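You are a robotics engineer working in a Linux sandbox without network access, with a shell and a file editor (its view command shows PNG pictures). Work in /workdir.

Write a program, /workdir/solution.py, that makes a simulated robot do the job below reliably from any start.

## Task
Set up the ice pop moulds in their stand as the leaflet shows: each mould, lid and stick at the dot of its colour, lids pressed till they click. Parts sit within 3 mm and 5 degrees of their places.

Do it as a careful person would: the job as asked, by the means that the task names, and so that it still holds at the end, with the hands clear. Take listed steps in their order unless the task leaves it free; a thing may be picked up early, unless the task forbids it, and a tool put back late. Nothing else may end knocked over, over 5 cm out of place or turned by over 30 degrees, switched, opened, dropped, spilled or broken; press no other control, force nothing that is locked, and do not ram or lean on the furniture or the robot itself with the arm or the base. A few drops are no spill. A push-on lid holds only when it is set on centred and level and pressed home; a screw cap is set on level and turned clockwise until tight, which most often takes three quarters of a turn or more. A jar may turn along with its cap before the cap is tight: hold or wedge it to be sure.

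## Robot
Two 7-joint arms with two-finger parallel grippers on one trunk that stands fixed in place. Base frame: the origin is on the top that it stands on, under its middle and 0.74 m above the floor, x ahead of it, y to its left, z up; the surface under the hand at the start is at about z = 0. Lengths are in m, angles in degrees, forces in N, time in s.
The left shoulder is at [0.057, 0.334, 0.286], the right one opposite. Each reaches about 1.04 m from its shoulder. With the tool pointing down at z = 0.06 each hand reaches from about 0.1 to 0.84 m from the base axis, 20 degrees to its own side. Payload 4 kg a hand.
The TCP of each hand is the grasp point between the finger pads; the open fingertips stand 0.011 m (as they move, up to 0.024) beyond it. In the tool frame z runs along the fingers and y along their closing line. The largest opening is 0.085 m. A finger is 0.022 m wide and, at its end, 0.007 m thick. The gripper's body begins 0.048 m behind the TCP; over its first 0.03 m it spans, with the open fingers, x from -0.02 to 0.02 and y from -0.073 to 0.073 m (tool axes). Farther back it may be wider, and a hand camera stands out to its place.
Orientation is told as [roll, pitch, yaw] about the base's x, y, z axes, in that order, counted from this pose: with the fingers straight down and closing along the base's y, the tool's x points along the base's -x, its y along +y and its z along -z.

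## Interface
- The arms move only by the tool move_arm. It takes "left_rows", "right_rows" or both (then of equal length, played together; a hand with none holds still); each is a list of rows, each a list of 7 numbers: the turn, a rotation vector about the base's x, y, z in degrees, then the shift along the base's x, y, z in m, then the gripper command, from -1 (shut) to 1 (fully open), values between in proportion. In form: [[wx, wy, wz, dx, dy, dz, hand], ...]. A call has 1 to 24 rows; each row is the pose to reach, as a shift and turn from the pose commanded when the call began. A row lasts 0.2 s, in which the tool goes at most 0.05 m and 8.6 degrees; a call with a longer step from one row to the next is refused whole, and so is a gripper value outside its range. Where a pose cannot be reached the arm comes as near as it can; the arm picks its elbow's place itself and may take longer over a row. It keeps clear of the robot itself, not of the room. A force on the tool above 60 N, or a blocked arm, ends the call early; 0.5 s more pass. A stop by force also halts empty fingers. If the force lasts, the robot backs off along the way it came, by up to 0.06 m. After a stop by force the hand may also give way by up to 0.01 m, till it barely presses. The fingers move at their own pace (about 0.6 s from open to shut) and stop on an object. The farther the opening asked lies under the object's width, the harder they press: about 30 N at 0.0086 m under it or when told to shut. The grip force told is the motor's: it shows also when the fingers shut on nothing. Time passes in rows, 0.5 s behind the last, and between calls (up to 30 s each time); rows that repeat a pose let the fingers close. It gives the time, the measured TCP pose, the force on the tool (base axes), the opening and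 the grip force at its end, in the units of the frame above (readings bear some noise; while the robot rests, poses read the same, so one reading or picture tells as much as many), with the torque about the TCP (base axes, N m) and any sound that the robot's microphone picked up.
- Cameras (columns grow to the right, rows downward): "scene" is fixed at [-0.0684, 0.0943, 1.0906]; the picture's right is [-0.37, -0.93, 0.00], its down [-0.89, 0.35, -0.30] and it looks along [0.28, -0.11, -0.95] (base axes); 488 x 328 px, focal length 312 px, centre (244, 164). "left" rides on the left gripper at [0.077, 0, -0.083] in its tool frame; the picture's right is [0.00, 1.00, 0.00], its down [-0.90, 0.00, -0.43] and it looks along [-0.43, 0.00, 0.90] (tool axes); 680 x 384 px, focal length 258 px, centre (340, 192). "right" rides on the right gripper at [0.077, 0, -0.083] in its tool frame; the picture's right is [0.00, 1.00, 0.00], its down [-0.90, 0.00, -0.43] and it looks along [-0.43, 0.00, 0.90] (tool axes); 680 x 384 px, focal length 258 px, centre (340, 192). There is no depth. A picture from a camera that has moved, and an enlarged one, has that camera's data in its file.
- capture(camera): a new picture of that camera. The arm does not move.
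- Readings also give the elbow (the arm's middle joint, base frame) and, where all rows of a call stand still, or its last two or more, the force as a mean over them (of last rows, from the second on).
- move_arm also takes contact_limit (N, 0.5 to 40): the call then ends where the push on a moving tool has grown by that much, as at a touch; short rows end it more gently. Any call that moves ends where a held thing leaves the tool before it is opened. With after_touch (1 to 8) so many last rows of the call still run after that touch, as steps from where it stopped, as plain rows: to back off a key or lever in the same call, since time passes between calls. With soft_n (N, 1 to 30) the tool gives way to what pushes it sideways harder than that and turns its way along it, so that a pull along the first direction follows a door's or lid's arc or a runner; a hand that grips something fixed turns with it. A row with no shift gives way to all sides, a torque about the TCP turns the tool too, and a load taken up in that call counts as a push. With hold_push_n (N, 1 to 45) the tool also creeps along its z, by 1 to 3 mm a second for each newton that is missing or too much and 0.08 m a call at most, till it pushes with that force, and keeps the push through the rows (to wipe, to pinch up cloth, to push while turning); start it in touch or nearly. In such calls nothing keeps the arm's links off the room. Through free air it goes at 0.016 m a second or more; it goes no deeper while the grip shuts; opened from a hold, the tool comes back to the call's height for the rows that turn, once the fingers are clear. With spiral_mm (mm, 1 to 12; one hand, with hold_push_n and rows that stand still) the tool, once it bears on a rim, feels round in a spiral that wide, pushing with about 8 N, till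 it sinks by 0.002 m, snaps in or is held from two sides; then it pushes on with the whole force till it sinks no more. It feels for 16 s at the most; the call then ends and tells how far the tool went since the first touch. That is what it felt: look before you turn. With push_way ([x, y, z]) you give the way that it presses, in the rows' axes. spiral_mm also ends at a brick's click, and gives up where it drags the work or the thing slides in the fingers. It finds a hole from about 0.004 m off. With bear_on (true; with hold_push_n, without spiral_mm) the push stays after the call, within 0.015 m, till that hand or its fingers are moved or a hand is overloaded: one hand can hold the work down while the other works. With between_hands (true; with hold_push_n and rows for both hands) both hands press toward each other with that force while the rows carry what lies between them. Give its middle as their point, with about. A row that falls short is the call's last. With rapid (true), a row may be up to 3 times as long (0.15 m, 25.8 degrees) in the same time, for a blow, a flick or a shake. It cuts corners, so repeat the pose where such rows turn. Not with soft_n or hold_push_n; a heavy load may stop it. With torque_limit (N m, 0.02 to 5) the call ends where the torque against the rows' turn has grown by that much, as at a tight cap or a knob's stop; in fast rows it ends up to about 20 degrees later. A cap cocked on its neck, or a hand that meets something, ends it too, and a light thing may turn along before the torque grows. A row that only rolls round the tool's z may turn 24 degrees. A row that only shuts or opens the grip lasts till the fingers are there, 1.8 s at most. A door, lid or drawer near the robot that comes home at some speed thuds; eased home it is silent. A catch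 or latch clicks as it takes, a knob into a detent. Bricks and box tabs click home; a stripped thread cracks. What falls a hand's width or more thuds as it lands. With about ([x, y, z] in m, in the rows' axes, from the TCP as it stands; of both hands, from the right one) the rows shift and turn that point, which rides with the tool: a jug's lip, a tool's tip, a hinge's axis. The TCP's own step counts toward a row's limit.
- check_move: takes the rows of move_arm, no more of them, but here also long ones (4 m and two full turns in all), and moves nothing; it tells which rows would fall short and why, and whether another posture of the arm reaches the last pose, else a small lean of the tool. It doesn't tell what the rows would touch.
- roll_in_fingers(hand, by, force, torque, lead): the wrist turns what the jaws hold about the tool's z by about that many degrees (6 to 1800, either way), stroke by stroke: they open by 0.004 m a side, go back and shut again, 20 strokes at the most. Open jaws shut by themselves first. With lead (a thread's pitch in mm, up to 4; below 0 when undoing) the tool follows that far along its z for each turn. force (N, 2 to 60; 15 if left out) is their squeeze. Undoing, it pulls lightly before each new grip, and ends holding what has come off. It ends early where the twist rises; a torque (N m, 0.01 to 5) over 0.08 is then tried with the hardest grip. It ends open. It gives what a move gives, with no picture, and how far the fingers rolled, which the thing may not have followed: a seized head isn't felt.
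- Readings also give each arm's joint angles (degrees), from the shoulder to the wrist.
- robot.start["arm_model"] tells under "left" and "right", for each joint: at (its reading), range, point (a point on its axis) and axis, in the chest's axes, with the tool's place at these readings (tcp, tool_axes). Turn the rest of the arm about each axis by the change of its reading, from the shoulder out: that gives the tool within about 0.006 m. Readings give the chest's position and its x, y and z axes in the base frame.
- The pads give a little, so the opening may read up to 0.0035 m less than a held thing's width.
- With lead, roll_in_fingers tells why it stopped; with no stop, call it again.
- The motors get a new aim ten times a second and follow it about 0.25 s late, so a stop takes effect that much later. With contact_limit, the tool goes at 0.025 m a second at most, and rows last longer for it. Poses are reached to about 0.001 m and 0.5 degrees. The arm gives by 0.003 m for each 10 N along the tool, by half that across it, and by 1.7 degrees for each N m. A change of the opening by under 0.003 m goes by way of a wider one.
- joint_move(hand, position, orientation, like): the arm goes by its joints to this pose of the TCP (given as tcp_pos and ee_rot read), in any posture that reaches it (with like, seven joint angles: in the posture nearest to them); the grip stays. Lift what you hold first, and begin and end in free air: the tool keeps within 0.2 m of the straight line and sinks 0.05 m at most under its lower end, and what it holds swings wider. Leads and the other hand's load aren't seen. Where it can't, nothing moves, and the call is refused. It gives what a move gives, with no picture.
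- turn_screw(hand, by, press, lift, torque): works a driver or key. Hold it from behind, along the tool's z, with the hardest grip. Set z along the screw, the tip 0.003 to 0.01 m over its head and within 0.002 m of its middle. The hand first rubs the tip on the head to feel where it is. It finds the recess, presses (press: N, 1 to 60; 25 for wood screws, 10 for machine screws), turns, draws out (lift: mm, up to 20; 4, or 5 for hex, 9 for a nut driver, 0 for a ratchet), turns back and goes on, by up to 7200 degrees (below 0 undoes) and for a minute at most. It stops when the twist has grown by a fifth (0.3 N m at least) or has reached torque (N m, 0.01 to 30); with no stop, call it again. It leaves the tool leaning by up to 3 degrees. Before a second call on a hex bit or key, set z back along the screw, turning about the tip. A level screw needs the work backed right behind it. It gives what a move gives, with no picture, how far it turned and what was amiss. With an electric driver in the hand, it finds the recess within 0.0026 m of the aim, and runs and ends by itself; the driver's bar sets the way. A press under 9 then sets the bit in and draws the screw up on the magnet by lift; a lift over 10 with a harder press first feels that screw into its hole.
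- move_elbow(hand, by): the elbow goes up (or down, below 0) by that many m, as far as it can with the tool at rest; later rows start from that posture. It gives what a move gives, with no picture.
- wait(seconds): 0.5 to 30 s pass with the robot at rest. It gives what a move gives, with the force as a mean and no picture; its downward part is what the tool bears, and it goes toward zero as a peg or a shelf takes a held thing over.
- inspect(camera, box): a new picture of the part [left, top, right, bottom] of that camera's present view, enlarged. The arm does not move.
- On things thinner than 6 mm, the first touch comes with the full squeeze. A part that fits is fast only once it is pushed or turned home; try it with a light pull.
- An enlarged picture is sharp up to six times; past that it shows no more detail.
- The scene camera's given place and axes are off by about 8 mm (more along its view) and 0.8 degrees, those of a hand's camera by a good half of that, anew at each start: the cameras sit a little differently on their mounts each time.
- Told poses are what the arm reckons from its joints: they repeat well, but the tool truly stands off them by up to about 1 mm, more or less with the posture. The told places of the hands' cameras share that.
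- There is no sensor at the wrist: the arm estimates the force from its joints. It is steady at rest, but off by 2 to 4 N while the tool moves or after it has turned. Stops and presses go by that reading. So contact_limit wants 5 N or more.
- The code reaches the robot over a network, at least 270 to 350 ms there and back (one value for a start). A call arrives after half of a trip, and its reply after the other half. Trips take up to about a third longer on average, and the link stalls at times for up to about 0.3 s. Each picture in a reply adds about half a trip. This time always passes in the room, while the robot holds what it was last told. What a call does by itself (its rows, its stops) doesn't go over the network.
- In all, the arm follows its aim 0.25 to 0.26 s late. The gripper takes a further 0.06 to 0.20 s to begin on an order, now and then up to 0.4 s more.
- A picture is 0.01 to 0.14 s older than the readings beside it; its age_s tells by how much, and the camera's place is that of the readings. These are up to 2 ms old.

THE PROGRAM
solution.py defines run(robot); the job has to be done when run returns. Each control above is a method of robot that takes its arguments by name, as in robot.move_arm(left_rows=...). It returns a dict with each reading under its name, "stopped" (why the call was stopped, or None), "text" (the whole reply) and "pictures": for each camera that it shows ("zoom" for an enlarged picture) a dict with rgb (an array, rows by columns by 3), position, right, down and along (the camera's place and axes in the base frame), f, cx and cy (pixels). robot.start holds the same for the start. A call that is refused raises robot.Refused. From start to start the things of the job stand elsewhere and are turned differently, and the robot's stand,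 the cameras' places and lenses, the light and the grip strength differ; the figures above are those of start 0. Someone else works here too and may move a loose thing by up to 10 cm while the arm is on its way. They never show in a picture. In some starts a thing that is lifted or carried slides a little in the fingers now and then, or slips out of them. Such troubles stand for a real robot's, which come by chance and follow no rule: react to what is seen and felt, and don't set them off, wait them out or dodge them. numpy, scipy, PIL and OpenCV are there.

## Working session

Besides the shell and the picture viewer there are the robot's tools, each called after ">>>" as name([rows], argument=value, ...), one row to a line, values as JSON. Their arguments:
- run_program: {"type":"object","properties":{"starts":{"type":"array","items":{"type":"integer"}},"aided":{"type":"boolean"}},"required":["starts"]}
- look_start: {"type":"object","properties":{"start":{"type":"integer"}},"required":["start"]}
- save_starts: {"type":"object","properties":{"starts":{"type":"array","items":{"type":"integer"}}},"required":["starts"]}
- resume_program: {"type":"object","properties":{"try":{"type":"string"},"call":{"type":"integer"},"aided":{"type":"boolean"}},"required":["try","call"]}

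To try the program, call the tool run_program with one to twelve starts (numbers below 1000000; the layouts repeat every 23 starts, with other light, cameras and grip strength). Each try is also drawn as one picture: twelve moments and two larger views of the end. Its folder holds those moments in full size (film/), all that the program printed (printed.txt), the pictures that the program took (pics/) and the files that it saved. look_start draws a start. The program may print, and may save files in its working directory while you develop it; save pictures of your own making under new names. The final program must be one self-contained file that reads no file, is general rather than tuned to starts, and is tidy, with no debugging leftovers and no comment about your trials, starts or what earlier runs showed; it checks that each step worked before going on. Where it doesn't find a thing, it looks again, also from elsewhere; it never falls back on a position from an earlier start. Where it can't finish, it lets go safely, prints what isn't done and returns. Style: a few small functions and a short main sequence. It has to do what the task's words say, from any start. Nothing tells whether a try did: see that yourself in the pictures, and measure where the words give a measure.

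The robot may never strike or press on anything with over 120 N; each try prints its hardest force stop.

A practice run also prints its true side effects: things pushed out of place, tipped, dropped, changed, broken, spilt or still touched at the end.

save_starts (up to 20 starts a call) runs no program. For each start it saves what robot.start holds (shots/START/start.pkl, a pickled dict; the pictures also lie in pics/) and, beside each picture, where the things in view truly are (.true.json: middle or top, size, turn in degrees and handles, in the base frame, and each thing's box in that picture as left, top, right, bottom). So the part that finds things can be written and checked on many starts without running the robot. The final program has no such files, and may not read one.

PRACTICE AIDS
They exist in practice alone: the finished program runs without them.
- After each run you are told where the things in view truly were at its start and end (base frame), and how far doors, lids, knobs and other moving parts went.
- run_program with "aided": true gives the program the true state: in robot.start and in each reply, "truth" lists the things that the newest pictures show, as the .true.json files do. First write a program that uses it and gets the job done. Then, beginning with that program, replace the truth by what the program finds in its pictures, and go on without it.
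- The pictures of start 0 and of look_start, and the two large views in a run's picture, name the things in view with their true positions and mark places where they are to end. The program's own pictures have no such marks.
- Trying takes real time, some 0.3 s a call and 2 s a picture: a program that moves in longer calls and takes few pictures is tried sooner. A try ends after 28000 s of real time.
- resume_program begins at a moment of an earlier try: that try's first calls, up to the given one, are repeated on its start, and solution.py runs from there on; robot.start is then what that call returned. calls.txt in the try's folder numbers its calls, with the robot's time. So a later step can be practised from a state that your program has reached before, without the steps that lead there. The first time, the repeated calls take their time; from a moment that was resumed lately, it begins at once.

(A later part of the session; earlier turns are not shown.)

```bash
cd /workdir && ls -la . src dev runs && cat src/a_geometry.py src/b_parts.py
```

```text
.:
total 60
drwxr-xr-x  9 agent agent  4096 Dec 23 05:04 .
drwxr-xr-x 22 root  root   4096 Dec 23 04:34 ..
drwxr-xr-x  2 agent agent  4096 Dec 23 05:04 __pycache__
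drwxr-xr-x  2 agent agent  4096 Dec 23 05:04 dev
drwxr-xr-x  2 agent agent  4096 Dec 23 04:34 pics
drwxr-xr-x 11 agent agent  4096 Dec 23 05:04 runs
drwxr-xr-x 45 agent agent  4096 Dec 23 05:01 shots
-rw-r--r--  1 agent agent 20769 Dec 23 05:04 solution.py
drwxr-xr-x  2 agent agent  4096 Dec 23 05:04 src
drwxr-xr-x  3 agent agent  4096 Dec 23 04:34 start0

dev:
total 24260
drwxr-xr-x 2 agent agent    4096 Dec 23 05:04 .
drwxr-xr-x 9 agent agent    4096 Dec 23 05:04 ..
-rw-r--r-- 1 agent agent 3095202 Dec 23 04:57 a.png
-rw-r--r-- 1 agent agent 1800099 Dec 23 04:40 b.png
-rw-r--r-- 1 agent agent    2485 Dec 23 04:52 ba.py
-rw-r--r-- 1 agent agent    3197 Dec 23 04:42 base0.py
-rwxr-xr-x 1 agent agent     106 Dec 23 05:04 build.sh
-rw-r--r-- 1 agent agent    2107 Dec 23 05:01 c1.py
-rw-r--r-- 1 agent agent    3495 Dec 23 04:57 cal0.pkl
-rw-r--r-- 1 agent agent 5248290 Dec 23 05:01 cols.pkl
-rw-r--r-- 1 agent agent     886 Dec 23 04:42 e1.py
-rw-r--r-- 1 agent agent    2802 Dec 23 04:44 e2.py
-rw-r--r-- 1 agent agent    1292 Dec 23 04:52 e3.py
-rw-r--r-- 1 agent agent    1722 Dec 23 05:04 e4.py
-rw-r--r-- 1 agent agent     408 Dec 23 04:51 f1.py
-rw-r--r-- 1 agent agent    1123 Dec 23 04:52 f2.py
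-rw-r--r-- 1 agent agent     873 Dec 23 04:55 f3.py
-rw-r--r-- 1 agent agent    1677 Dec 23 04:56 f4.py
-rw-r--r-- 1 agent agent    2668 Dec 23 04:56 f5.py
-rw-r--r-- 1 agent agent     937 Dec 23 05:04 k1.py
-rw-r--r-- 1 agent agent  119584 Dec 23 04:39 layouts.png
-rw-r--r-- 1 agent agent 2506775 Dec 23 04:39 m0a.png
-rw-r--r-- 1 agent agent 2445023 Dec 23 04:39 m0b.png
-rw-r--r-- 1 agent agent 2562189 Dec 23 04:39 m1a.png
-rw-r--r-- 1 agent agent 2498469 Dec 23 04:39 m1b.png
-rw-r--r-- 1 agent agent 2576297 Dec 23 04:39 m2a.png
-rw-r--r-- 1 agent agent 1876922 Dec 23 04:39 m2b.png
-rw-r--r-- 1 agent agent     915 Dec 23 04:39 mont.py
-rw-r--r-- 1 agent agent    2137 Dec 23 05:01 parts_param.py
-rw-r--r-- 1 agent agent      80 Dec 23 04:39 t15.py
-rw-r--r-- 1 agent agent     950 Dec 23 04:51 tools.py
-rw-r--r-- 1 agent agent    1432 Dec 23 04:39 truth.py
-rw-r--r-- 1 agent agent     930 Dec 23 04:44 view.py

runs:
total 44
drwxr-xr-x 11 agent agent 4096 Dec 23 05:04 .
drwxr-xr-x  9 agent agent 4096 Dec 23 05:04 ..
drwxr-xr-x  3 agent agent 4096 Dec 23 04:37 002_start1
drwxr-xr-x  4 agent agent 4096 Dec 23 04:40 004_start0
drwxr-xr-x  4 agent agent 4096 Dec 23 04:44 005_start0
drwxr-xr-x  4 agent agent 4096 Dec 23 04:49 006_start0
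drwxr-xr-x  4 agent agent 4096 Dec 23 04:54 007_start0
drwxr-xr-x  4 agent agent 4096 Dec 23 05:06 009_start0
drwxr-xr-x  4 agent agent 4096 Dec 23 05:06 009_start13
drwxr-xr-x  4 agent agent 4096 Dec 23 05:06 009_start15
drwxr-xr-x  4 agent agent 4096 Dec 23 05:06 009_start7

src:
total 36
drwxr-xr-x 2 agent agent 4096 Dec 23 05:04 .
drwxr-xr-x 9 agent agent 4096 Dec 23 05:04 ..
-rw-r--r-- 1 agent agent 5132 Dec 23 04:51 a_geometry.py
-rw-r--r-- 1 agent agent 1592 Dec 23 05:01 b_parts.py
-rw-r--r-- 1 agent agent 6414 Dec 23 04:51 c_fit.py
-rw-r--r-- 1 agent agent 2398 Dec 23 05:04 d_kin.py
-rw-r--r-- 1 agent agent 3511 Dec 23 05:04 g_hand.py
import itertools

import cv2
import numpy as np
from scipy.ndimage import gaussian_filter1d, maximum_filter1d
from scipy.spatial import ConvexHull
from scipy.spatial.transform import Rotation

MM = 0.001
DEG = np.pi / 180
UP = np.array([0.0, 0.0, 1.0])
DOWN = np.diag([-1.0, 1.0, -1.0, 1.0])


# ---------------------------------------------------------------- poses

def shift(x=0.0, y=0.0, z=0.0):
    pose = np.eye(4)
    pose[:3, 3] = x, y, z
    return pose


def turn(axis, degrees):
    pose = np.eye(4)
    pose[:3, :3] = Rotation.from_euler(axis, degrees, degrees=True).as_matrix()
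    return pose


def nudge(step):
    """The pose of a shift (m) followed by a rotation vector (rad)."""
    pose = shift(*step[:3])
    pose[:3, :3] = cv2.Rodrigues(np.array(step[3:], float))[0]
    return pose


def step_of(pose):
    return np.r_[pose[:3, 3], Rotation.from_matrix(pose[:3, :3]).as_rotvec()]


def inv(pose):
    return np.linalg.inv(pose)


def apply(pose, points):
    return points @ pose[:3, :3].T + pose[:3, 3]


def unit(vectors):
    return vectors / (np.linalg.norm(vectors, axis=-1, keepdims=True) + 1e-12)


def yaw_of(pose):
    return np.arctan2(pose[1, 0], pose[0, 0]) / DEG


def tilt_of(pose):
    return np.arccos(np.clip(pose[2, 2], -1, 1)) / DEG


def gap(a, b):
    """Distance (m) and angle (degrees) between two poses."""
    step = step_of(inv(a) @ b)
    return np.linalg.norm(step[:3]), np.linalg.norm(step[3:]) / DEG


# ---------------------------------------------------------------- shapes

def ring(z, size_x, size_y, radius=0.0, x=0.0, y=0.0):
    """Corners of a level rounded rectangle that is given in mm."""
    count = 1 if radius == 0 else 3 if 2 * radius < min(size_x, size_y) else 6
    points = []
    for quarter, (sx, sy) in enumerate([(1, 1), (-1, 1), (-1, -1), (1, -1)]):
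        share = np.linspace(0, 1, count) if count == 3 else (np.arange(count) + 0.5) / count
        for angle in (quarter + share) * np.pi / 2:
            points.append([x + sx * (size_x / 2 - radius) + radius * np.cos(angle),
                           y + sy * (size_y / 2 - radius) + radius * np.sin(angle), z])
    return np.array(points) * MM


class Solid:
    """A convex body between two rings; `rims` tells which of them show as edges."""

    def __init__(self, low, high, rims=(True, True)):
        self.low, self.high, self.rims = low, high, rims
        self.points = np.vstack([low, high])
        self.planes = np.unique(ConvexHull(self.points).equations.round(7), axis=0)
        normals = unit(np.cross(np.roll(low, -1, axis=0) - low, high - low))
        self.sides = normals * np.sign(((low - self.points.mean(0)) * normals).sum(1))[:, None]

    def outline(self, eye):
        """The side edges that form the outline as seen from `eye`."""
        facing = ((eye - self.low) * self.sides).sum(1) > 0
        edges = facing != np.roll(facing, 1)
        return self.low[edges], self.high[edges]

    def hides(self, eye, points, margin):
        near = self.planes[:, :3] @ eye + self.planes[:, 3] - margin
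        far = points @ self.planes[:, :3].T + self.planes[:, 3] - margin
        crossing = near / np.where(near == far, 1e-12, near - far)
        enter = np.where(near > 0, np.where(far < 0, crossing, 2.0), 0.0).max(1)
        leave = np.where((near <= 0) & (far > 0), crossing, 1.0).min(1)
        return enter < leave


def block(z0, z1, size_x, size_y, radius=0.0, x=0.0, y=0.0, rims=(True, True)):
    return Solid(ring(z0, size_x, size_y, radius, x, y), ring(z1, size_x, size_y, radius, x, y), rims)


def along(starts, ends, spacing):
    """Evenly spread points on line segments, with the segments' directions."""
    counts = np.maximum(1, np.round(np.linalg.norm(ends - starts, axis=1) / spacing)).astype(int)
    which = np.repeat(np.arange(len(counts)), counts)
    share = np.concatenate([(np.arange(n) + 0.5) / n for n in counts] + [[]])
    return starts[which] + share[:, None] * (ends - starts)[which], unit(ends - starts)[which]


class Shape:
    """A thing as convex solids, with `marks`: the rings of holes and prints on its top faces."""

    def __init__(self, solids, marks=(), spacing=1.2 * MM):
        self.solids, self.marks, self.spacing = solids, list(marks), spacing
        self.points = np.vstack([s.points for s in solids])
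        self.middle = (self.points.min(0) + self.points.max(0)) / 2
        rings = [r for s in solids for r, shows in zip((s.low, s.high), s.rims) if shows] + self.marks
        self.rims = along(np.vstack(rings), np.vstack([np.roll(r, -1, axis=0) for r in rings]), spacing)

    def hides(self, eye, points, margin):
        return np.any([s.hides(eye, points, margin) for s in self.solids], axis=0)

    def edges(self, eye):
        """Points on the edges that are visible from `eye`, and the edges' directions."""
        sides = [along(*s.outline(eye), 1.5 * self.spacing) for s in self.solids]
        points, directions = (np.vstack(column) for column in zip(self.rims, *sides))
        free = ~self.hides(eye, points + unit(eye - points) * 0.4 * MM, -0.02 * MM)
        return points[free], directions[free]


# ---------------------------------------------------------------- the things of the job (mm)

COLOURS = ("red", "orange", "yellow", "green", "blue", "purple")
SLOT_X = [46.0 * (i - 2.5) for i in range(6)]
POST_X, POST_Y = (-150.0, 150.0), 4.0


def post(x):
    return [block(8, 74, 16, 16, 8, x, POST_Y, rims=(False, True)),
            block(74, 83.5, 9.2, 9.2, 4.6, x, POST_Y, rims=(False, False)),
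            Solid(ring(83.5, 9.2, 9.2, 4.6, x, POST_Y), ring(86, 6, 6, 3, x, POST_Y), (False, True))]


STAND = Shape([block(0, 6.5, 332, 92, rims=(False, True)), *post(POST_X[0]), *post(POST_X[1])],
              [ring(8.2, 16.3, 16.3, 8.15, x, -35) for x in SLOT_X], 3 * MM)
PLATE = Shape([block(0, 9, 324, 58, rims=(False, True))],
              [ring(9, 25.6, 45.6, x=x) for x in SLOT_X] + [ring(9, 10.2, 10.2, 5.1, x) for x in POST_X], 3 * MM)
MOULD = Shape([Solid(ring(0, 19.5, 38.3, 3), ring(72, 24.1, 43.6, 3), (True, False)), block(72, 84, 29, 50, 3.6)],
              [ring(84, 19.4, 39.4, 1.8)])
LID = Shape([block(0, 6, 18.5, 37.5, 2, rims=(True, False)), block(6, 10, 29, 50, 3),
             block(10, 22, 14, 24, 2.8, rims=(False, True))], [ring(22, 7, 14.4, 0.8)], 0.9 * MM)
STICK = Shape([Solid(ring(0, 1, 5.7), ring(4, 2.1, 9.7), (True, False)),
               block(4, 74, 2.1, 9.7, rims=(False, False)), block(74, 77, 10, 20, 2),
               block(77, 105.5, 6.4, 14, 2, rims=(False, False)),
               Solid(ring(105.5, 6.4, 14, 2), ring(110, 5, 9.8, 1.5), (False, True))], (), 0.9 * MM)

MOUNT = shift(0.0769, 0, -0.0833) @ turn("y", -25.5) @ turn("z", 90)
```

```bash
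cd /workdir && cat src/c_fit.py src/d_kin.py src/g_hand.py
```

```text
# ---------------------------------------------------------------- pictures

class View:
    """A picture with its camera; `screens` are the (shape, pose) pairs that block its sight."""

    def __init__(self, picture, correction=np.eye(4)):
        self.rgb = np.asarray(picture["rgb"])
        self.f = picture["f"]
        self.centre = np.array([picture["cx"], picture["cy"]]) - 0.5
        axes = np.array([picture["right"], picture["down"], picture["along"]], float).T
        self.told = shift(*picture["position"])
        self.told[:3, :3] = Rotation.from_matrix(axes).as_matrix()
        self.camera = self.told @ correction
        self.smooth = cv2.GaussianBlur(self.rgb.astype(np.float32), (0, 0), 0.8)
        self.screens = []

    def project(self, points):
        local = apply(inv(self.camera), points)
        return self.f * local[..., :2] / np.maximum(local[..., 2:], 1e-3) + self.centre

    def holds(self, pixels, border=0):
        size = np.array(self.rgb.shape[1::-1])
        return ((pixels >= border) & (pixels <= size - 1 - border)).all(-1)

    def sample(self, image, pixels):
        pixels = pixels.astype(np.float32)
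        return cv2.remap(image, pixels[..., 0], pixels[..., 1], cv2.INTER_LINEAR,
                         borderMode=cv2.BORDER_REPLICATE)


class Edges:
    """A shape's visible edge points in one view, and the picture's edges found across them."""

    def __init__(self, view, shape, pose, reach, screens=()):
        self.view = view
        eye = view.camera[:3, 3]
        points, directions = shape.edges(apply(inv(pose), eye))
        keep = view.holds(view.project(apply(pose, points)), 3)
        for screen, place in [*view.screens, *screens]:
            keep[keep] = ~screen.hides(apply(inv(place), eye), apply(inv(place) @ pose, points[keep]), 0.7 * MM)
        self.points, directions = points[keep], directions[keep]
        self.pixels = view.project(apply(pose, self.points))
        tangents = unit(view.project(apply(pose, self.points + 0.2 * MM * directions)) - self.pixels)
        self.normals = tangents[:, ::-1] * [1, -1]
        self.scale = view.f / np.linalg.norm(apply(pose, shape.middle) - eye)
        self.span = int(np.clip(reach * self.scale, 3, 90)) + 2
        self.strength, self.places = self.peaks(tangents)

    def peaks(self, tangents):
        offsets = np.arange(-self.span, self.span + 1.0)
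        if not len(self.points):
            return np.zeros((2, 0, len(offsets)))
        lines = self.pixels[:, None] + offsets[:, None] * self.normals[:, None]
        stride = np.clip(0.4 * MM * self.scale, 0.7, 2.0)
        colours = np.mean([self.view.sample(self.view.smooth, lines + k * stride * tangents[:, None])
                           for k in (-1, 0, 1)], axis=0)
        slope = np.linalg.norm(np.gradient(colours, axis=1), axis=2)
        before, after = np.roll(slope, 1, axis=1), np.roll(slope, -1, axis=1)
        peak = (slope >= maximum_filter1d(slope, 3, axis=1)) & self.view.holds(lines, 1)
        peak[:, [0, -1]] = False
        fine = 0.5 * (after - before) / np.maximum(2 * slope - before - after, 1e-6)
        strength = slope ** 2 / (slope ** 2 + 3.0 ** 2) * (0.7 + 0.3 * np.minimum(slope / 20, 1))
        return np.where(peak, strength, 0.0), offsets + np.where(peak, fine, 0.0)

    def offsets(self, pose):
        """How far (pixels) each point lies off its starting place when the shape is at `pose`."""
        return ((self.view.project(apply(pose, self.points)) - self.pixels) * self.normals).sum(1)

    def slopes(self, pose):
        base = self.offsets(pose)
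        return np.stack([(self.offsets(pose @ nudge(1e-5 * e)) - base) / 1e-5 for e in np.eye(6)], 1)

    def match(self, pose, blur):
        """For each point the distance (pixels) to the likeliest edge, and the trust in it."""
        misses = self.places - self.offsets(pose)[:, None]
        trust = self.strength * np.exp(-0.5 * (misses / max(blur * self.scale, 0.8)) ** 2)
        best = np.arange(len(misses)), trust.argmax(1)
        return misses[best], trust[best]

    def votes(self, pose, steps, blur):
        """The support that the picture gives to each of many small steps from `pose`."""
        width = max(blur * self.scale, 0.8)
        field = np.minimum(gaussian_filter1d(self.strength, width, axis=1, mode="constant") * width * 2.5, 1)
        field[:, [0, -1]] = 0
        columns = np.clip(np.rint(steps @ self.slopes(pose).T) + self.span, 0, 2 * self.span).astype(int)
        return field[np.arange(len(field)), columns].sum(1)


def fit(shape, pose, views, spread, search=None, screens=()):
    """Lays the shape's edges on those of the views; returns its pose and the share that matched.

    `spread` is how far the pose may stray and `search` how far to look first, both as three
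    shifts (mm) and three turns (degrees) in the shape's own frame.
    """
    units = np.array([MM] * 3 + [DEG] * 3)
    size = np.linalg.norm(shape.points, axis=1).max()
    if search is not None:
        search = np.array(search) * units
        travel = search * [1, 1, 1, size, size, size]
        count = 17 if np.count_nonzero(search) <= 3 else 9
        for zoom in (1.0, 3.0 / count):
            steps = np.array(list(itertools.product(
                *[np.linspace(-s, s, count) * zoom if s else [0.0] for s in search])))
            blur = zoom * travel.max() / count
            votes = sum(Edges(v, shape, pose, 1.5 * zoom * travel.max(), screens).votes(pose, steps, blur)
                        for v in views)
            pose = pose @ nudge(steps[np.argmax(votes)])
    start, stiffness = pose, 1 / np.maximum(np.array(spread) * units, 1e-7) ** 2
    for blurs in ([0.8, 0.8, 0.6, 0.5], [0.4, 0.3, 0.3, 0.2]):
        edges = [Edges(v, shape, pose, 2.5 * MM, screens) for v in views]
        for blur in blurs:
            normal, pull = np.diag(stiffness), -stiffness * step_of(inv(start) @ pose)
            for e in edges:
                misses, trust = e.match(pose, blur * MM)
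                slopes = e.slopes(pose)
                weighted = slopes.T * trust / (1.0 + (0.5 * MM * e.scale) ** 2)
                normal, pull = normal + weighted @ slopes, pull + weighted @ misses
            pose = pose @ nudge(np.linalg.solve(normal, pull))
    trust = np.concatenate([e.match(pose, 0.35 * MM)[1] for e in edges])
    return pose, (trust > 0.3).sum() / max(len(trust), 30)


# ---------------------------------------------------------------- the arms' geometry

SIDE = {"left": 1, "right": -1}
UPPER_ARM, FOREARM, HAND = 0.4208, 0.3143, 0.3095
JOINT_LIMITS = np.array([165, 115, 165, 141, 165, 112, 160])


def shoulder(side):
    return np.array([0.06, 0.33 * side, 0.285])


def rot(axis, degrees):
    c, s = np.cos(degrees * DEG), np.sin(degrees * DEG)
    return np.array([[c, 0, s], [0, 1, 0], [-s, 0, c]] if axis == "y" else [[c, -s, 0], [s, c, 0], [0, 0, 1]])


def forward(side, joints):
    """The tool's pose, and the places of shoulder, elbow and wrist, at these joint angles."""
    q = joints * [-side, 1, side, 1, side, 1, side]
    upper = rot("z", q[0]) @ rot("y", q[1])
    lower = upper @ rot("z", q[2]) @ rot("y", q[3])
    elbow = shoulder(side) + UPPER_ARM * upper[:, 2]
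    wrist = elbow + FOREARM * lower[:, 2]
    tool = np.eye(4)
    tool[:3, :3] = lower @ rot("z", q[4]) @ rot("y", q[5]) @ rot("z", q[6] + 180)
    tool[:3, 3] = wrist + HAND * tool[:3, 2]
    return tool, np.array([shoulder(side), elbow, wrist])


def backward(side, tool, swivel=0.0):
    """Joint angles for a tool pose, the elbow `swivel` degrees off upright; None if out of reach."""
    line = tool[:3, 3] - HAND * tool[:3, 2] - shoulder(side)
    length = np.linalg.norm(line)
    if not 0.2 < length < UPPER_ARM + FOREARM - 0.012:
        return None
    ahead = line / length
    aside = unit(np.cross(UP, ahead))
    outward = np.cos(swivel * DEG) * np.cross(ahead, aside) + np.sin(swivel * DEG) * aside
    cosine = (UPPER_ARM ** 2 + length ** 2 - FOREARM ** 2) / (2 * UPPER_ARM * length)
    upper = cosine * ahead + np.sqrt(1 - cosine ** 2) * outward
    sense = 1 if upper[:2] @ ahead[:2] >= 0 else -1
    q = [np.arctan2(sense * upper[1], sense * upper[0]) / DEG, sense * np.arccos(upper[2]) / DEG]
    frame = rot("z", q[0]) @ rot("y", q[1])
    for direction in (unit(line - UPPER_ARM * upper), tool[:3, 2]):
        x, y, z = frame.T @ direction
        q += [np.arctan2(y, x) / DEG, np.arccos(np.clip(z, -1, 1)) / DEG]
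        frame = frame @ rot("z", q[-2]) @ rot("y", q[-1])
    x, y, _ = frame.T @ tool[:3, 0]
    joints = np.array(q + [np.arctan2(-y, -x) / DEG]) * [-side, 1, side, 1, side, 1, side]
    return joints if (np.abs(joints) <= JOINT_LIMITS).all() else None


def upright_tool(x, y, z, yaw):
    return shift(x, y, z) @ turn("z", yaw) @ DOWN


# ---------------------------------------------------------------- moving a hand

class Trouble(Exception):
    """A step did not work out; the part in question has to be found and taken anew."""


def spaced(poses, speed):
    """Poses one row apart along a path, with a soft start and stop."""
    steps = [step_of(inv(a) @ b) for a, b in zip(poses, poses[1:])]
    efforts = [max(np.linalg.norm(s[:3]) / 0.046, np.linalg.norm(s[3:]) / (8 * DEG), 1e-6) / speed for s in steps]
    marks = np.r_[0, np.cumsum(efforts)]
    count = int(np.ceil(marks[-1] + 1.2)) if marks[-1] > 0.4 else 1
    paces = np.minimum(1, 0.4 + 0.6 * np.minimum(np.arange(count), np.arange(count)[::-1]))
    result = []
    for mark in marks[-1] * np.cumsum(paces) / paces.sum():
        i = min(np.searchsorted(marks, mark, "right") - 1, len(steps) - 1)
        result.append(poses[i] @ nudge(steps[i] * (mark - marks[i]) / efforts[i]))
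    return result


class Hand:
    """One arm with its gripper and camera."""

    def __init__(self, robot, name):
        self.robot, self.name, self.side = robot, name, SIDE[name]
        self.correction = np.eye(4)
        self.balance = np.ones(3)
        self.grip = 1.0
        self.note(robot.start)

    def note(self, reply):
        self.pose = shift(*reply[self.name + "_tcp_pos"])
        self.pose[:3, :3] = Rotation.from_euler("xyz", reply[self.name + "_ee_rot"], degrees=True).as_matrix()
        self.pose = self.pose @ DOWN
        self.joints = np.array(reply[self.name + "_joint angles"])
        self.opening = reply[self.name + "_opening"]
        self.force = np.array(reply[self.name + "_force"])
        self.text = reply["text"]

    def rows(self, start, poses):
        turns = [Rotation.from_matrix(p[:3, :3] @ start[:3, :3].T).as_rotvec(degrees=True) for p in poses]
        return {self.name + "_rows": [[*map(float, np.r_[w, p[:3, 3] - start[:3, 3]]), self.grip]
                                      for w, p in zip(turns, poses)]}

    def follow(self, path, speed=1.0, **options):
        """Goes through the poses of `path`; tells whether it got to the end unhindered."""
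        poses = [self.pose] + spaced([self.pose, *path], speed)
        for first in range(0, len(poses) - 1, 24):
            reply = self.robot.move_arm(**self.rows(poses[first], poses[first + 1:first + 25]), **options)
            self.note(reply)
            if reply["stopped"] or "out of reach" in reply["text"]:
                return False
        return True

    def swing(self, joints):
        """Takes up a posture by moving the joints."""
        pose = forward(self.side, joints)[0] @ DOWN
        angles = Rotation.from_matrix(pose[:3, :3]).as_euler("xyz", degrees=True)
        self.note(self.robot.joint_move(hand=self.name, position=pose[:3, 3].tolist(),
                                        orientation=angles.tolist(), like=joints.tolist()))

    def set_opening(self, width):
        self.grip = float(np.clip(width / 0.0425 - 1, -1, 1))
        self.note(self.robot.move_arm(**self.rows(self.pose, [self.pose])))

    def look(self, points=None):
        """A new view, enlarged to the given points if there are any."""
        if points is None:
            picture = self.robot.capture(camera=self.name)["pictures"][self.name]
        else:
            picture = self.robot.inspect(camera=self.name, box=self.box_around(points))["pictures"]["zoom"]
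        view = View(picture, self.correction)
        self.pose = view.told @ inv(MOUNT)
        return view
```

```bash
cd /workdir && cat dev/e4.py dev/tools.py dev/view.py dev/parts_param.py dev/truth.py dev/build.sh
```

```text
import pickle, time
LOG=[]
def keep(hand,tag,p): LOG.append(dict(tag=tag,cam=hand.name,pic=p,w=hand.opening,pose=hand.pose,q=hand.joints))
def glide(hand,q):
    q0=backward(hand.side,hand.pose)
    ok=hand.follow([forward(hand.side,q0+(q-q0)*s)[0] for s in np.linspace(0,1,12)[1:]])
    print(hand.name,ok,q.round(),hand.joints.round())
def run(robot):
    t0=time.time(); print('began',time.strftime('%X'))
    H=[Hand(robot,n) for n in ('left','right')]
    park=lambda h:backward(h.side,upright_tool(0.23,0.38*h.side,0.45,180+15*h.side))
    try:
        for h in H:
            h.follow([shift(0,0,0.4-h.pose[2,3])@h.pose])
        for h in H[::-1]:
            h.swing(park(h)); print(h.name,h.joints,robot.wait(seconds=.5)['t'])
        for h in H:
            s=h.side
            h.set_opening(0.05)
            for x,y,yaw in ((0.36,0.33,90),(0.36,0.2,180),(0.36,0.05,-90),(0.38,-0.1,90)):
                glide(h,backward(s,upright_tool(x,y*s,0.38,yaw*s)))
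                keep(h,'survey',robot.capture(camera=h.name)['pictures'][h.name])
            keep(h,'fingers',robot.inspect(camera=h.name,box=[220,215,460,350])['pictures']['zoom'])
            glide(h,park(h))
        if abs(robot.start['left_tcp_pos'][1]-0.2128)<1e-3:
            L,R=H
            L.swing(backward(1,shift(.4,.08,.33)@turn('z',90)@turn('y',75)@DOWN,-20))
            for yaw,w in ((-90,.02),(-90,.07),(180,.07)):
                glide(R,backward(-1,upright_tool(.4,-.12,.25,yaw))); R.set_opening(w)
                keep(L,'hand',robot.inspect(camera='left',box=[120,0,560,250])['pictures']['zoom']); LOG[-1].update(other=R.pose,ow=R.opening)
    finally:
        pickle.dump(LOG,open('log.pkl','wb')); print('took',time.time()-t0)
import sys,pickle,glob
sys.path.insert(0,'/workdir/dev')
from view import sheet
from scipy.optimize import least_squares
for f in sorted(glob.glob('/workdir/src/[a-y]_*.py')): exec(compile(open(f).read(),f,'exec'))
np.set_printoptions(precision=4,suppress=True,linewidth=170)
def load(r): return pickle.load(open(glob.glob(f'/workdir/runs/{r}*/log.pkl')[0],'rb'))
def draw(v,items,screens=(),im=None):
    im=np.ascontiguousarray(v.rgb.copy()) if im is None else im
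    for shape,pose in items:
        e=Edges(v,shape,pose,2*MM,screens)
        if not len(e.points): continue
        m,t=e.match(pose,.35*MM)
        for p,tt in zip(e.pixels,t): cv2.circle(im,tuple(int(x) for x in np.rint(p*16)),12,(0,255,0) if tt>.3 else (255,0,255),-1,cv2.LINE_AA,4)
    return im
def flat(x,y,yaw,z=0): return shift(x,y,z)@turn('z',yaw)
def show(T): return f"{(T[:3,3]*1000).round(2)} rot {Rotation.from_matrix(T[:3,:3]).as_euler('xyz',degrees=True).round(2)}"
import pickle,sys,cv2,numpy as np
def sheet(ims,cols,out,scale=1.0,labels=None):
    h=max(i.shape[0] for i in ims); w=max(i.shape[1] for i in ims)
    T=[]
    for k,i in enumerate(ims):
        t=np.zeros((h,w,3),np.uint8); t[:i.shape[0],:i.shape[1]]=i
        if labels: cv2.putText(t,str(labels[k]),(5,22),0,.7,(255,255,0),2)
        T.append(t)
    while len(T)%cols: T.append(np.zeros((h,w,3),np.uint8))
    im=np.vstack([np.hstack(T[i:i+cols]) for i in range(0,len(T),cols)])
    if scale!=1: im=cv2.resize(im,None,fx=scale,fy=scale,interpolation=cv2.INTER_AREA if scale<1 else cv2.INTER_CUBIC)
    cv2.imwrite(out,im[...,::-1])
if __name__=='__main__':
    L=pickle.load(open(sys.argv[1]+'/log.pkl','rb'))
    idx=eval(sys.argv[2]); idx=[i for i in idx if i<len(L)]
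    sheet([L[i]['pic']['rgb'] for i in idx],int(sys.argv[3]),'/workdir/dev/a.png',float(sys.argv[4]),[f"{i} {L[i]['tag']}" for i in idx])
    print(len(L))


MOUNT = shift(0.0769, 0, -0.0833) @ turn("y", -25.5) @ turn("z", 90)

def make_plate(L=324,W=58,H=9,sx=25.6,sy=45.6,pitch=46,hx=150,hd=10.2):
    slots = [ring(H, sx, sy, x=pitch*(i-2.5)) for i in range(6)]
    return Shape([block(0, H, L, W, rims=(False,True))], slots + [ring(H, hd, hd, hd/2, x=s*hx) for s in (-1, 1)], 3*MM)

def make_stand(L=332,W=92,H=6,Hd=8,pitch=46,dy=-36,dd=16.2,hx=150,pd=16,ph=72,gd=9,gh=83,td=6,th=86,py=4):
    s=[block(0,H,L,W,rims=(False,True))]
    for k in (-1,1):
        s+=[block(H,ph,pd,pd,pd/2,x=k*hx,y=py,rims=(False,True)),block(ph,gh,gd,gd,gd/2,x=k*hx,y=py,rims=(False,False)),
            Solid(ring(gh,gd,gd,gd/2,x=k*hx,y=py),ring(th,td,td,td/2,x=k*hx,y=py),(False,True))]
    return Shape(s,[ring(Hd,dd,dd,dd/2,x=pitch*(i-2.5),y=dy) for i in range(6)],3*MM)

def make_mould(bx=19,by=33,tx=25,ty=45,cz=75,X=29,Y=50,H=84,r=4,mx=19,my=39,mr=1.5,br=3):
    return Shape([Solid(ring(0,bx,by,br),ring(cz,tx,ty,br),(True,False)),block(cz,H,X,Y,r)],[ring(H,mx,my,mr)])

def make_lid(px=18,py=38,pz=5,X=29,Y=50,fz=9,r=3,bx=14,by=24,H=22,br=3,sx=6.5,sy=14):
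    return Shape([block(0,pz,px,py,2,rims=(True,False)),block(pz,fz,X,Y,r),block(fz,H,bx,by,br,rims=(False,True))],[ring(H,sx,sy,0.8)],0.9*MM)

def make_stick(tx=1.5,ty=6,tz=4,bx=2.4,by=9.6,gz=75,gt=78,gx=10,gy=20,hx=6.4,hy=14,hz=106,H=110,ex=5,ey=10):
    return Shape([Solid(ring(0,tx,ty),ring(tz,bx,by),(True,False)),block(tz,gz,bx,by,rims=(False,False)),block(gz,gt,gx,gy,2),
        block(gt,hz,hx,hy,2,rims=(False,False)),Solid(ring(hz,hx,hy,2),ring(H,ex,ey,1.5),(False,True))],[],0.9*MM)

def tip_reach(w):
    return 0.0244+0.05715*(np.sqrt(1-((w/2-0.0065)/0.05715)**2)-1)

def make_fingers(w=50,dz=0,dw=0,t1=1.55,t2=6.6,X=22,Lz=37.5,r=4.4):
    tip=tip_reach(w*MM)/MM+dz; solids=[]
    for side in (-1,1):
        for a,b in ((0,t1),(t1,t2)):
            rings=[]
            for y in (a,b):
                q=ring(side*(w/2+dw+y),X,Lz,r,y=tip-Lz/2); q[6:]=ring(side*(w/2+dw+y),X,Lz,0.1,y=tip-Lz/2)[6:]
                rings.append(q[:,[0,2,1]])
            solids.append(Solid(*rings,(a==0,True)))
    return Shape(solids,[],1.2*MM)
import json,glob
def truth(s):
    T={}
    for f in glob.glob(f'/workdir/shots/{s}/pics/*.true.json'):
        for t in json.load(open(f))['things']: T[t['name']]=t
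    return T
if __name__=='__main__':
    import numpy as np, cv2
    names=set()
    tiles=[]
    C=dict(red=(0,0,255),orange=(0,140,255),yellow=(0,220,220),green=(0,180,0),blue=(255,100,0),purple=(180,0,150))
    for s in range(23):
        T=truth(s); names|=set(T)
        im=np.full((260,500,3),255,np.uint8)
        P=lambda x,y:(int(250-y*350),int(230-x*350))
        for y in (.33,-.33): cv2.circle(im,P(.06,y),16,(0,0,0),1)
        cv2.circle(im,P(0,0),16,(0,0,0),1)
        for n,t in T.items():
            c=np.array(t['centre'][:2]); a=np.radians(t['yaw']); R=np.array([[np.cos(a),-np.sin(a)],[np.sin(a),np.cos(a)]])
            q=[c+R@(np.array(k)*t['size'][:2]/2) for k in [(1,1),(1,-1),(-1,-1),(-1,1)]]
            cv2.polylines(im,[np.array([P(*p) for p in q])],True,C.get(n.split()[0],(90,90,90)),1)
        cv2.putText(im,str(s),(5,25),0,.8,(0,0,0),2); cv2.rectangle(im,(0,0),(499,259),(0,0,0))
        tiles.append(im)
        print(s,len(T),[(n,T[n]['centre'],T[n]['yaw']) for n in ('mould stand','slotted plate') if n in T], [ (n,t['tilt']) for n,t in T.items() if t['tilt']>2])
    tiles.append(np.zeros_like(im))
    cv2.imwrite('/workdir/dev/layouts.png',np.vstack([np.hstack(tiles[i:i+4]) for i in range(0,24,4)]))
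    print(sorted(names))
#!/bin/bash
cd /workdir; cat src/[a-y]_*.py "$@" > solution.py; python3 -m py_compile solution.py && date
```

```bash
cd /workdir && python3 dev/view.py runs/009_start0 "range(13)" 3 0.9 && cp dev/a.png dev/b.png && cat runs/009_start0/printed.txt | tail -30
```

```text
13
began 05:04:53
right [-1.680e+01 -1.780e+01 -1.000e-01  9.430e+01  1.000e-01  1.035e+02
  2.000e+00] 11.8
left [-1.650e+01 -1.790e+01  1.000e-01  9.450e+01  2.000e-01  1.033e+02
  1.600e+00] 20.7
left True [ 0. -2.  0. 95.  0. 87. 90.] [ 3. -2.  3. 95.  0. 87. 90.]
left True [ 23.   2.   0.  91.  -0.  87. -23.] [ 15.   2.  -8.  91.   0.  87. -24.]
left True [  43.   13.   -0.   78.    0.   89. -133.] [  37.   14.   -8.   78.    2.   89. -135.]
left True [53. 32. -0. 49.  0. 99. 37.] [ 37.  38. -42.  47.  25. 102.  23.]
left True [-16. -18.  -0.  94.  -0. 104.   1.] [-32. -18.  -8.  94.  -3. 104.   9.]
right True [-0. -2. -0. 95. -0. 87. 90.] [ 3. -2.  3. 95.  0. 87. 90.]
right True [ 23.   2.   0.  91.  -0.  87. -23.] [ 15.   2.  -9.  91.   1.  87. -24.]
right True [  43.   13.   -0.   78.    0.   89. -133.] [  36.   14.   -9.   78.    2.   89. -135.]
right True [53. 32. -0. 49.  0. 99. 37.] [ 38.  37. -40.  47.  24. 102.  23.]
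right True [-16. -18.  -0.  94.  -0. 104.   1.] [-32. -18.  -8.  94.  -3. 103.   8.]
right True [32. 16. -0. 99.  0. 65. 58.] [  4.  20. -37.  98.  13.  67.  45.]
right True [32. 16. -0. 99.  0. 65. 58.] [  4.  20. -37.  98.  13.  66.  46.]
right True [ 32.  16.  -0.  99.   0.  65. -32.] [ 18.  17. -18.  98.   6.  66. -37.]
took 77.87773704528809
```

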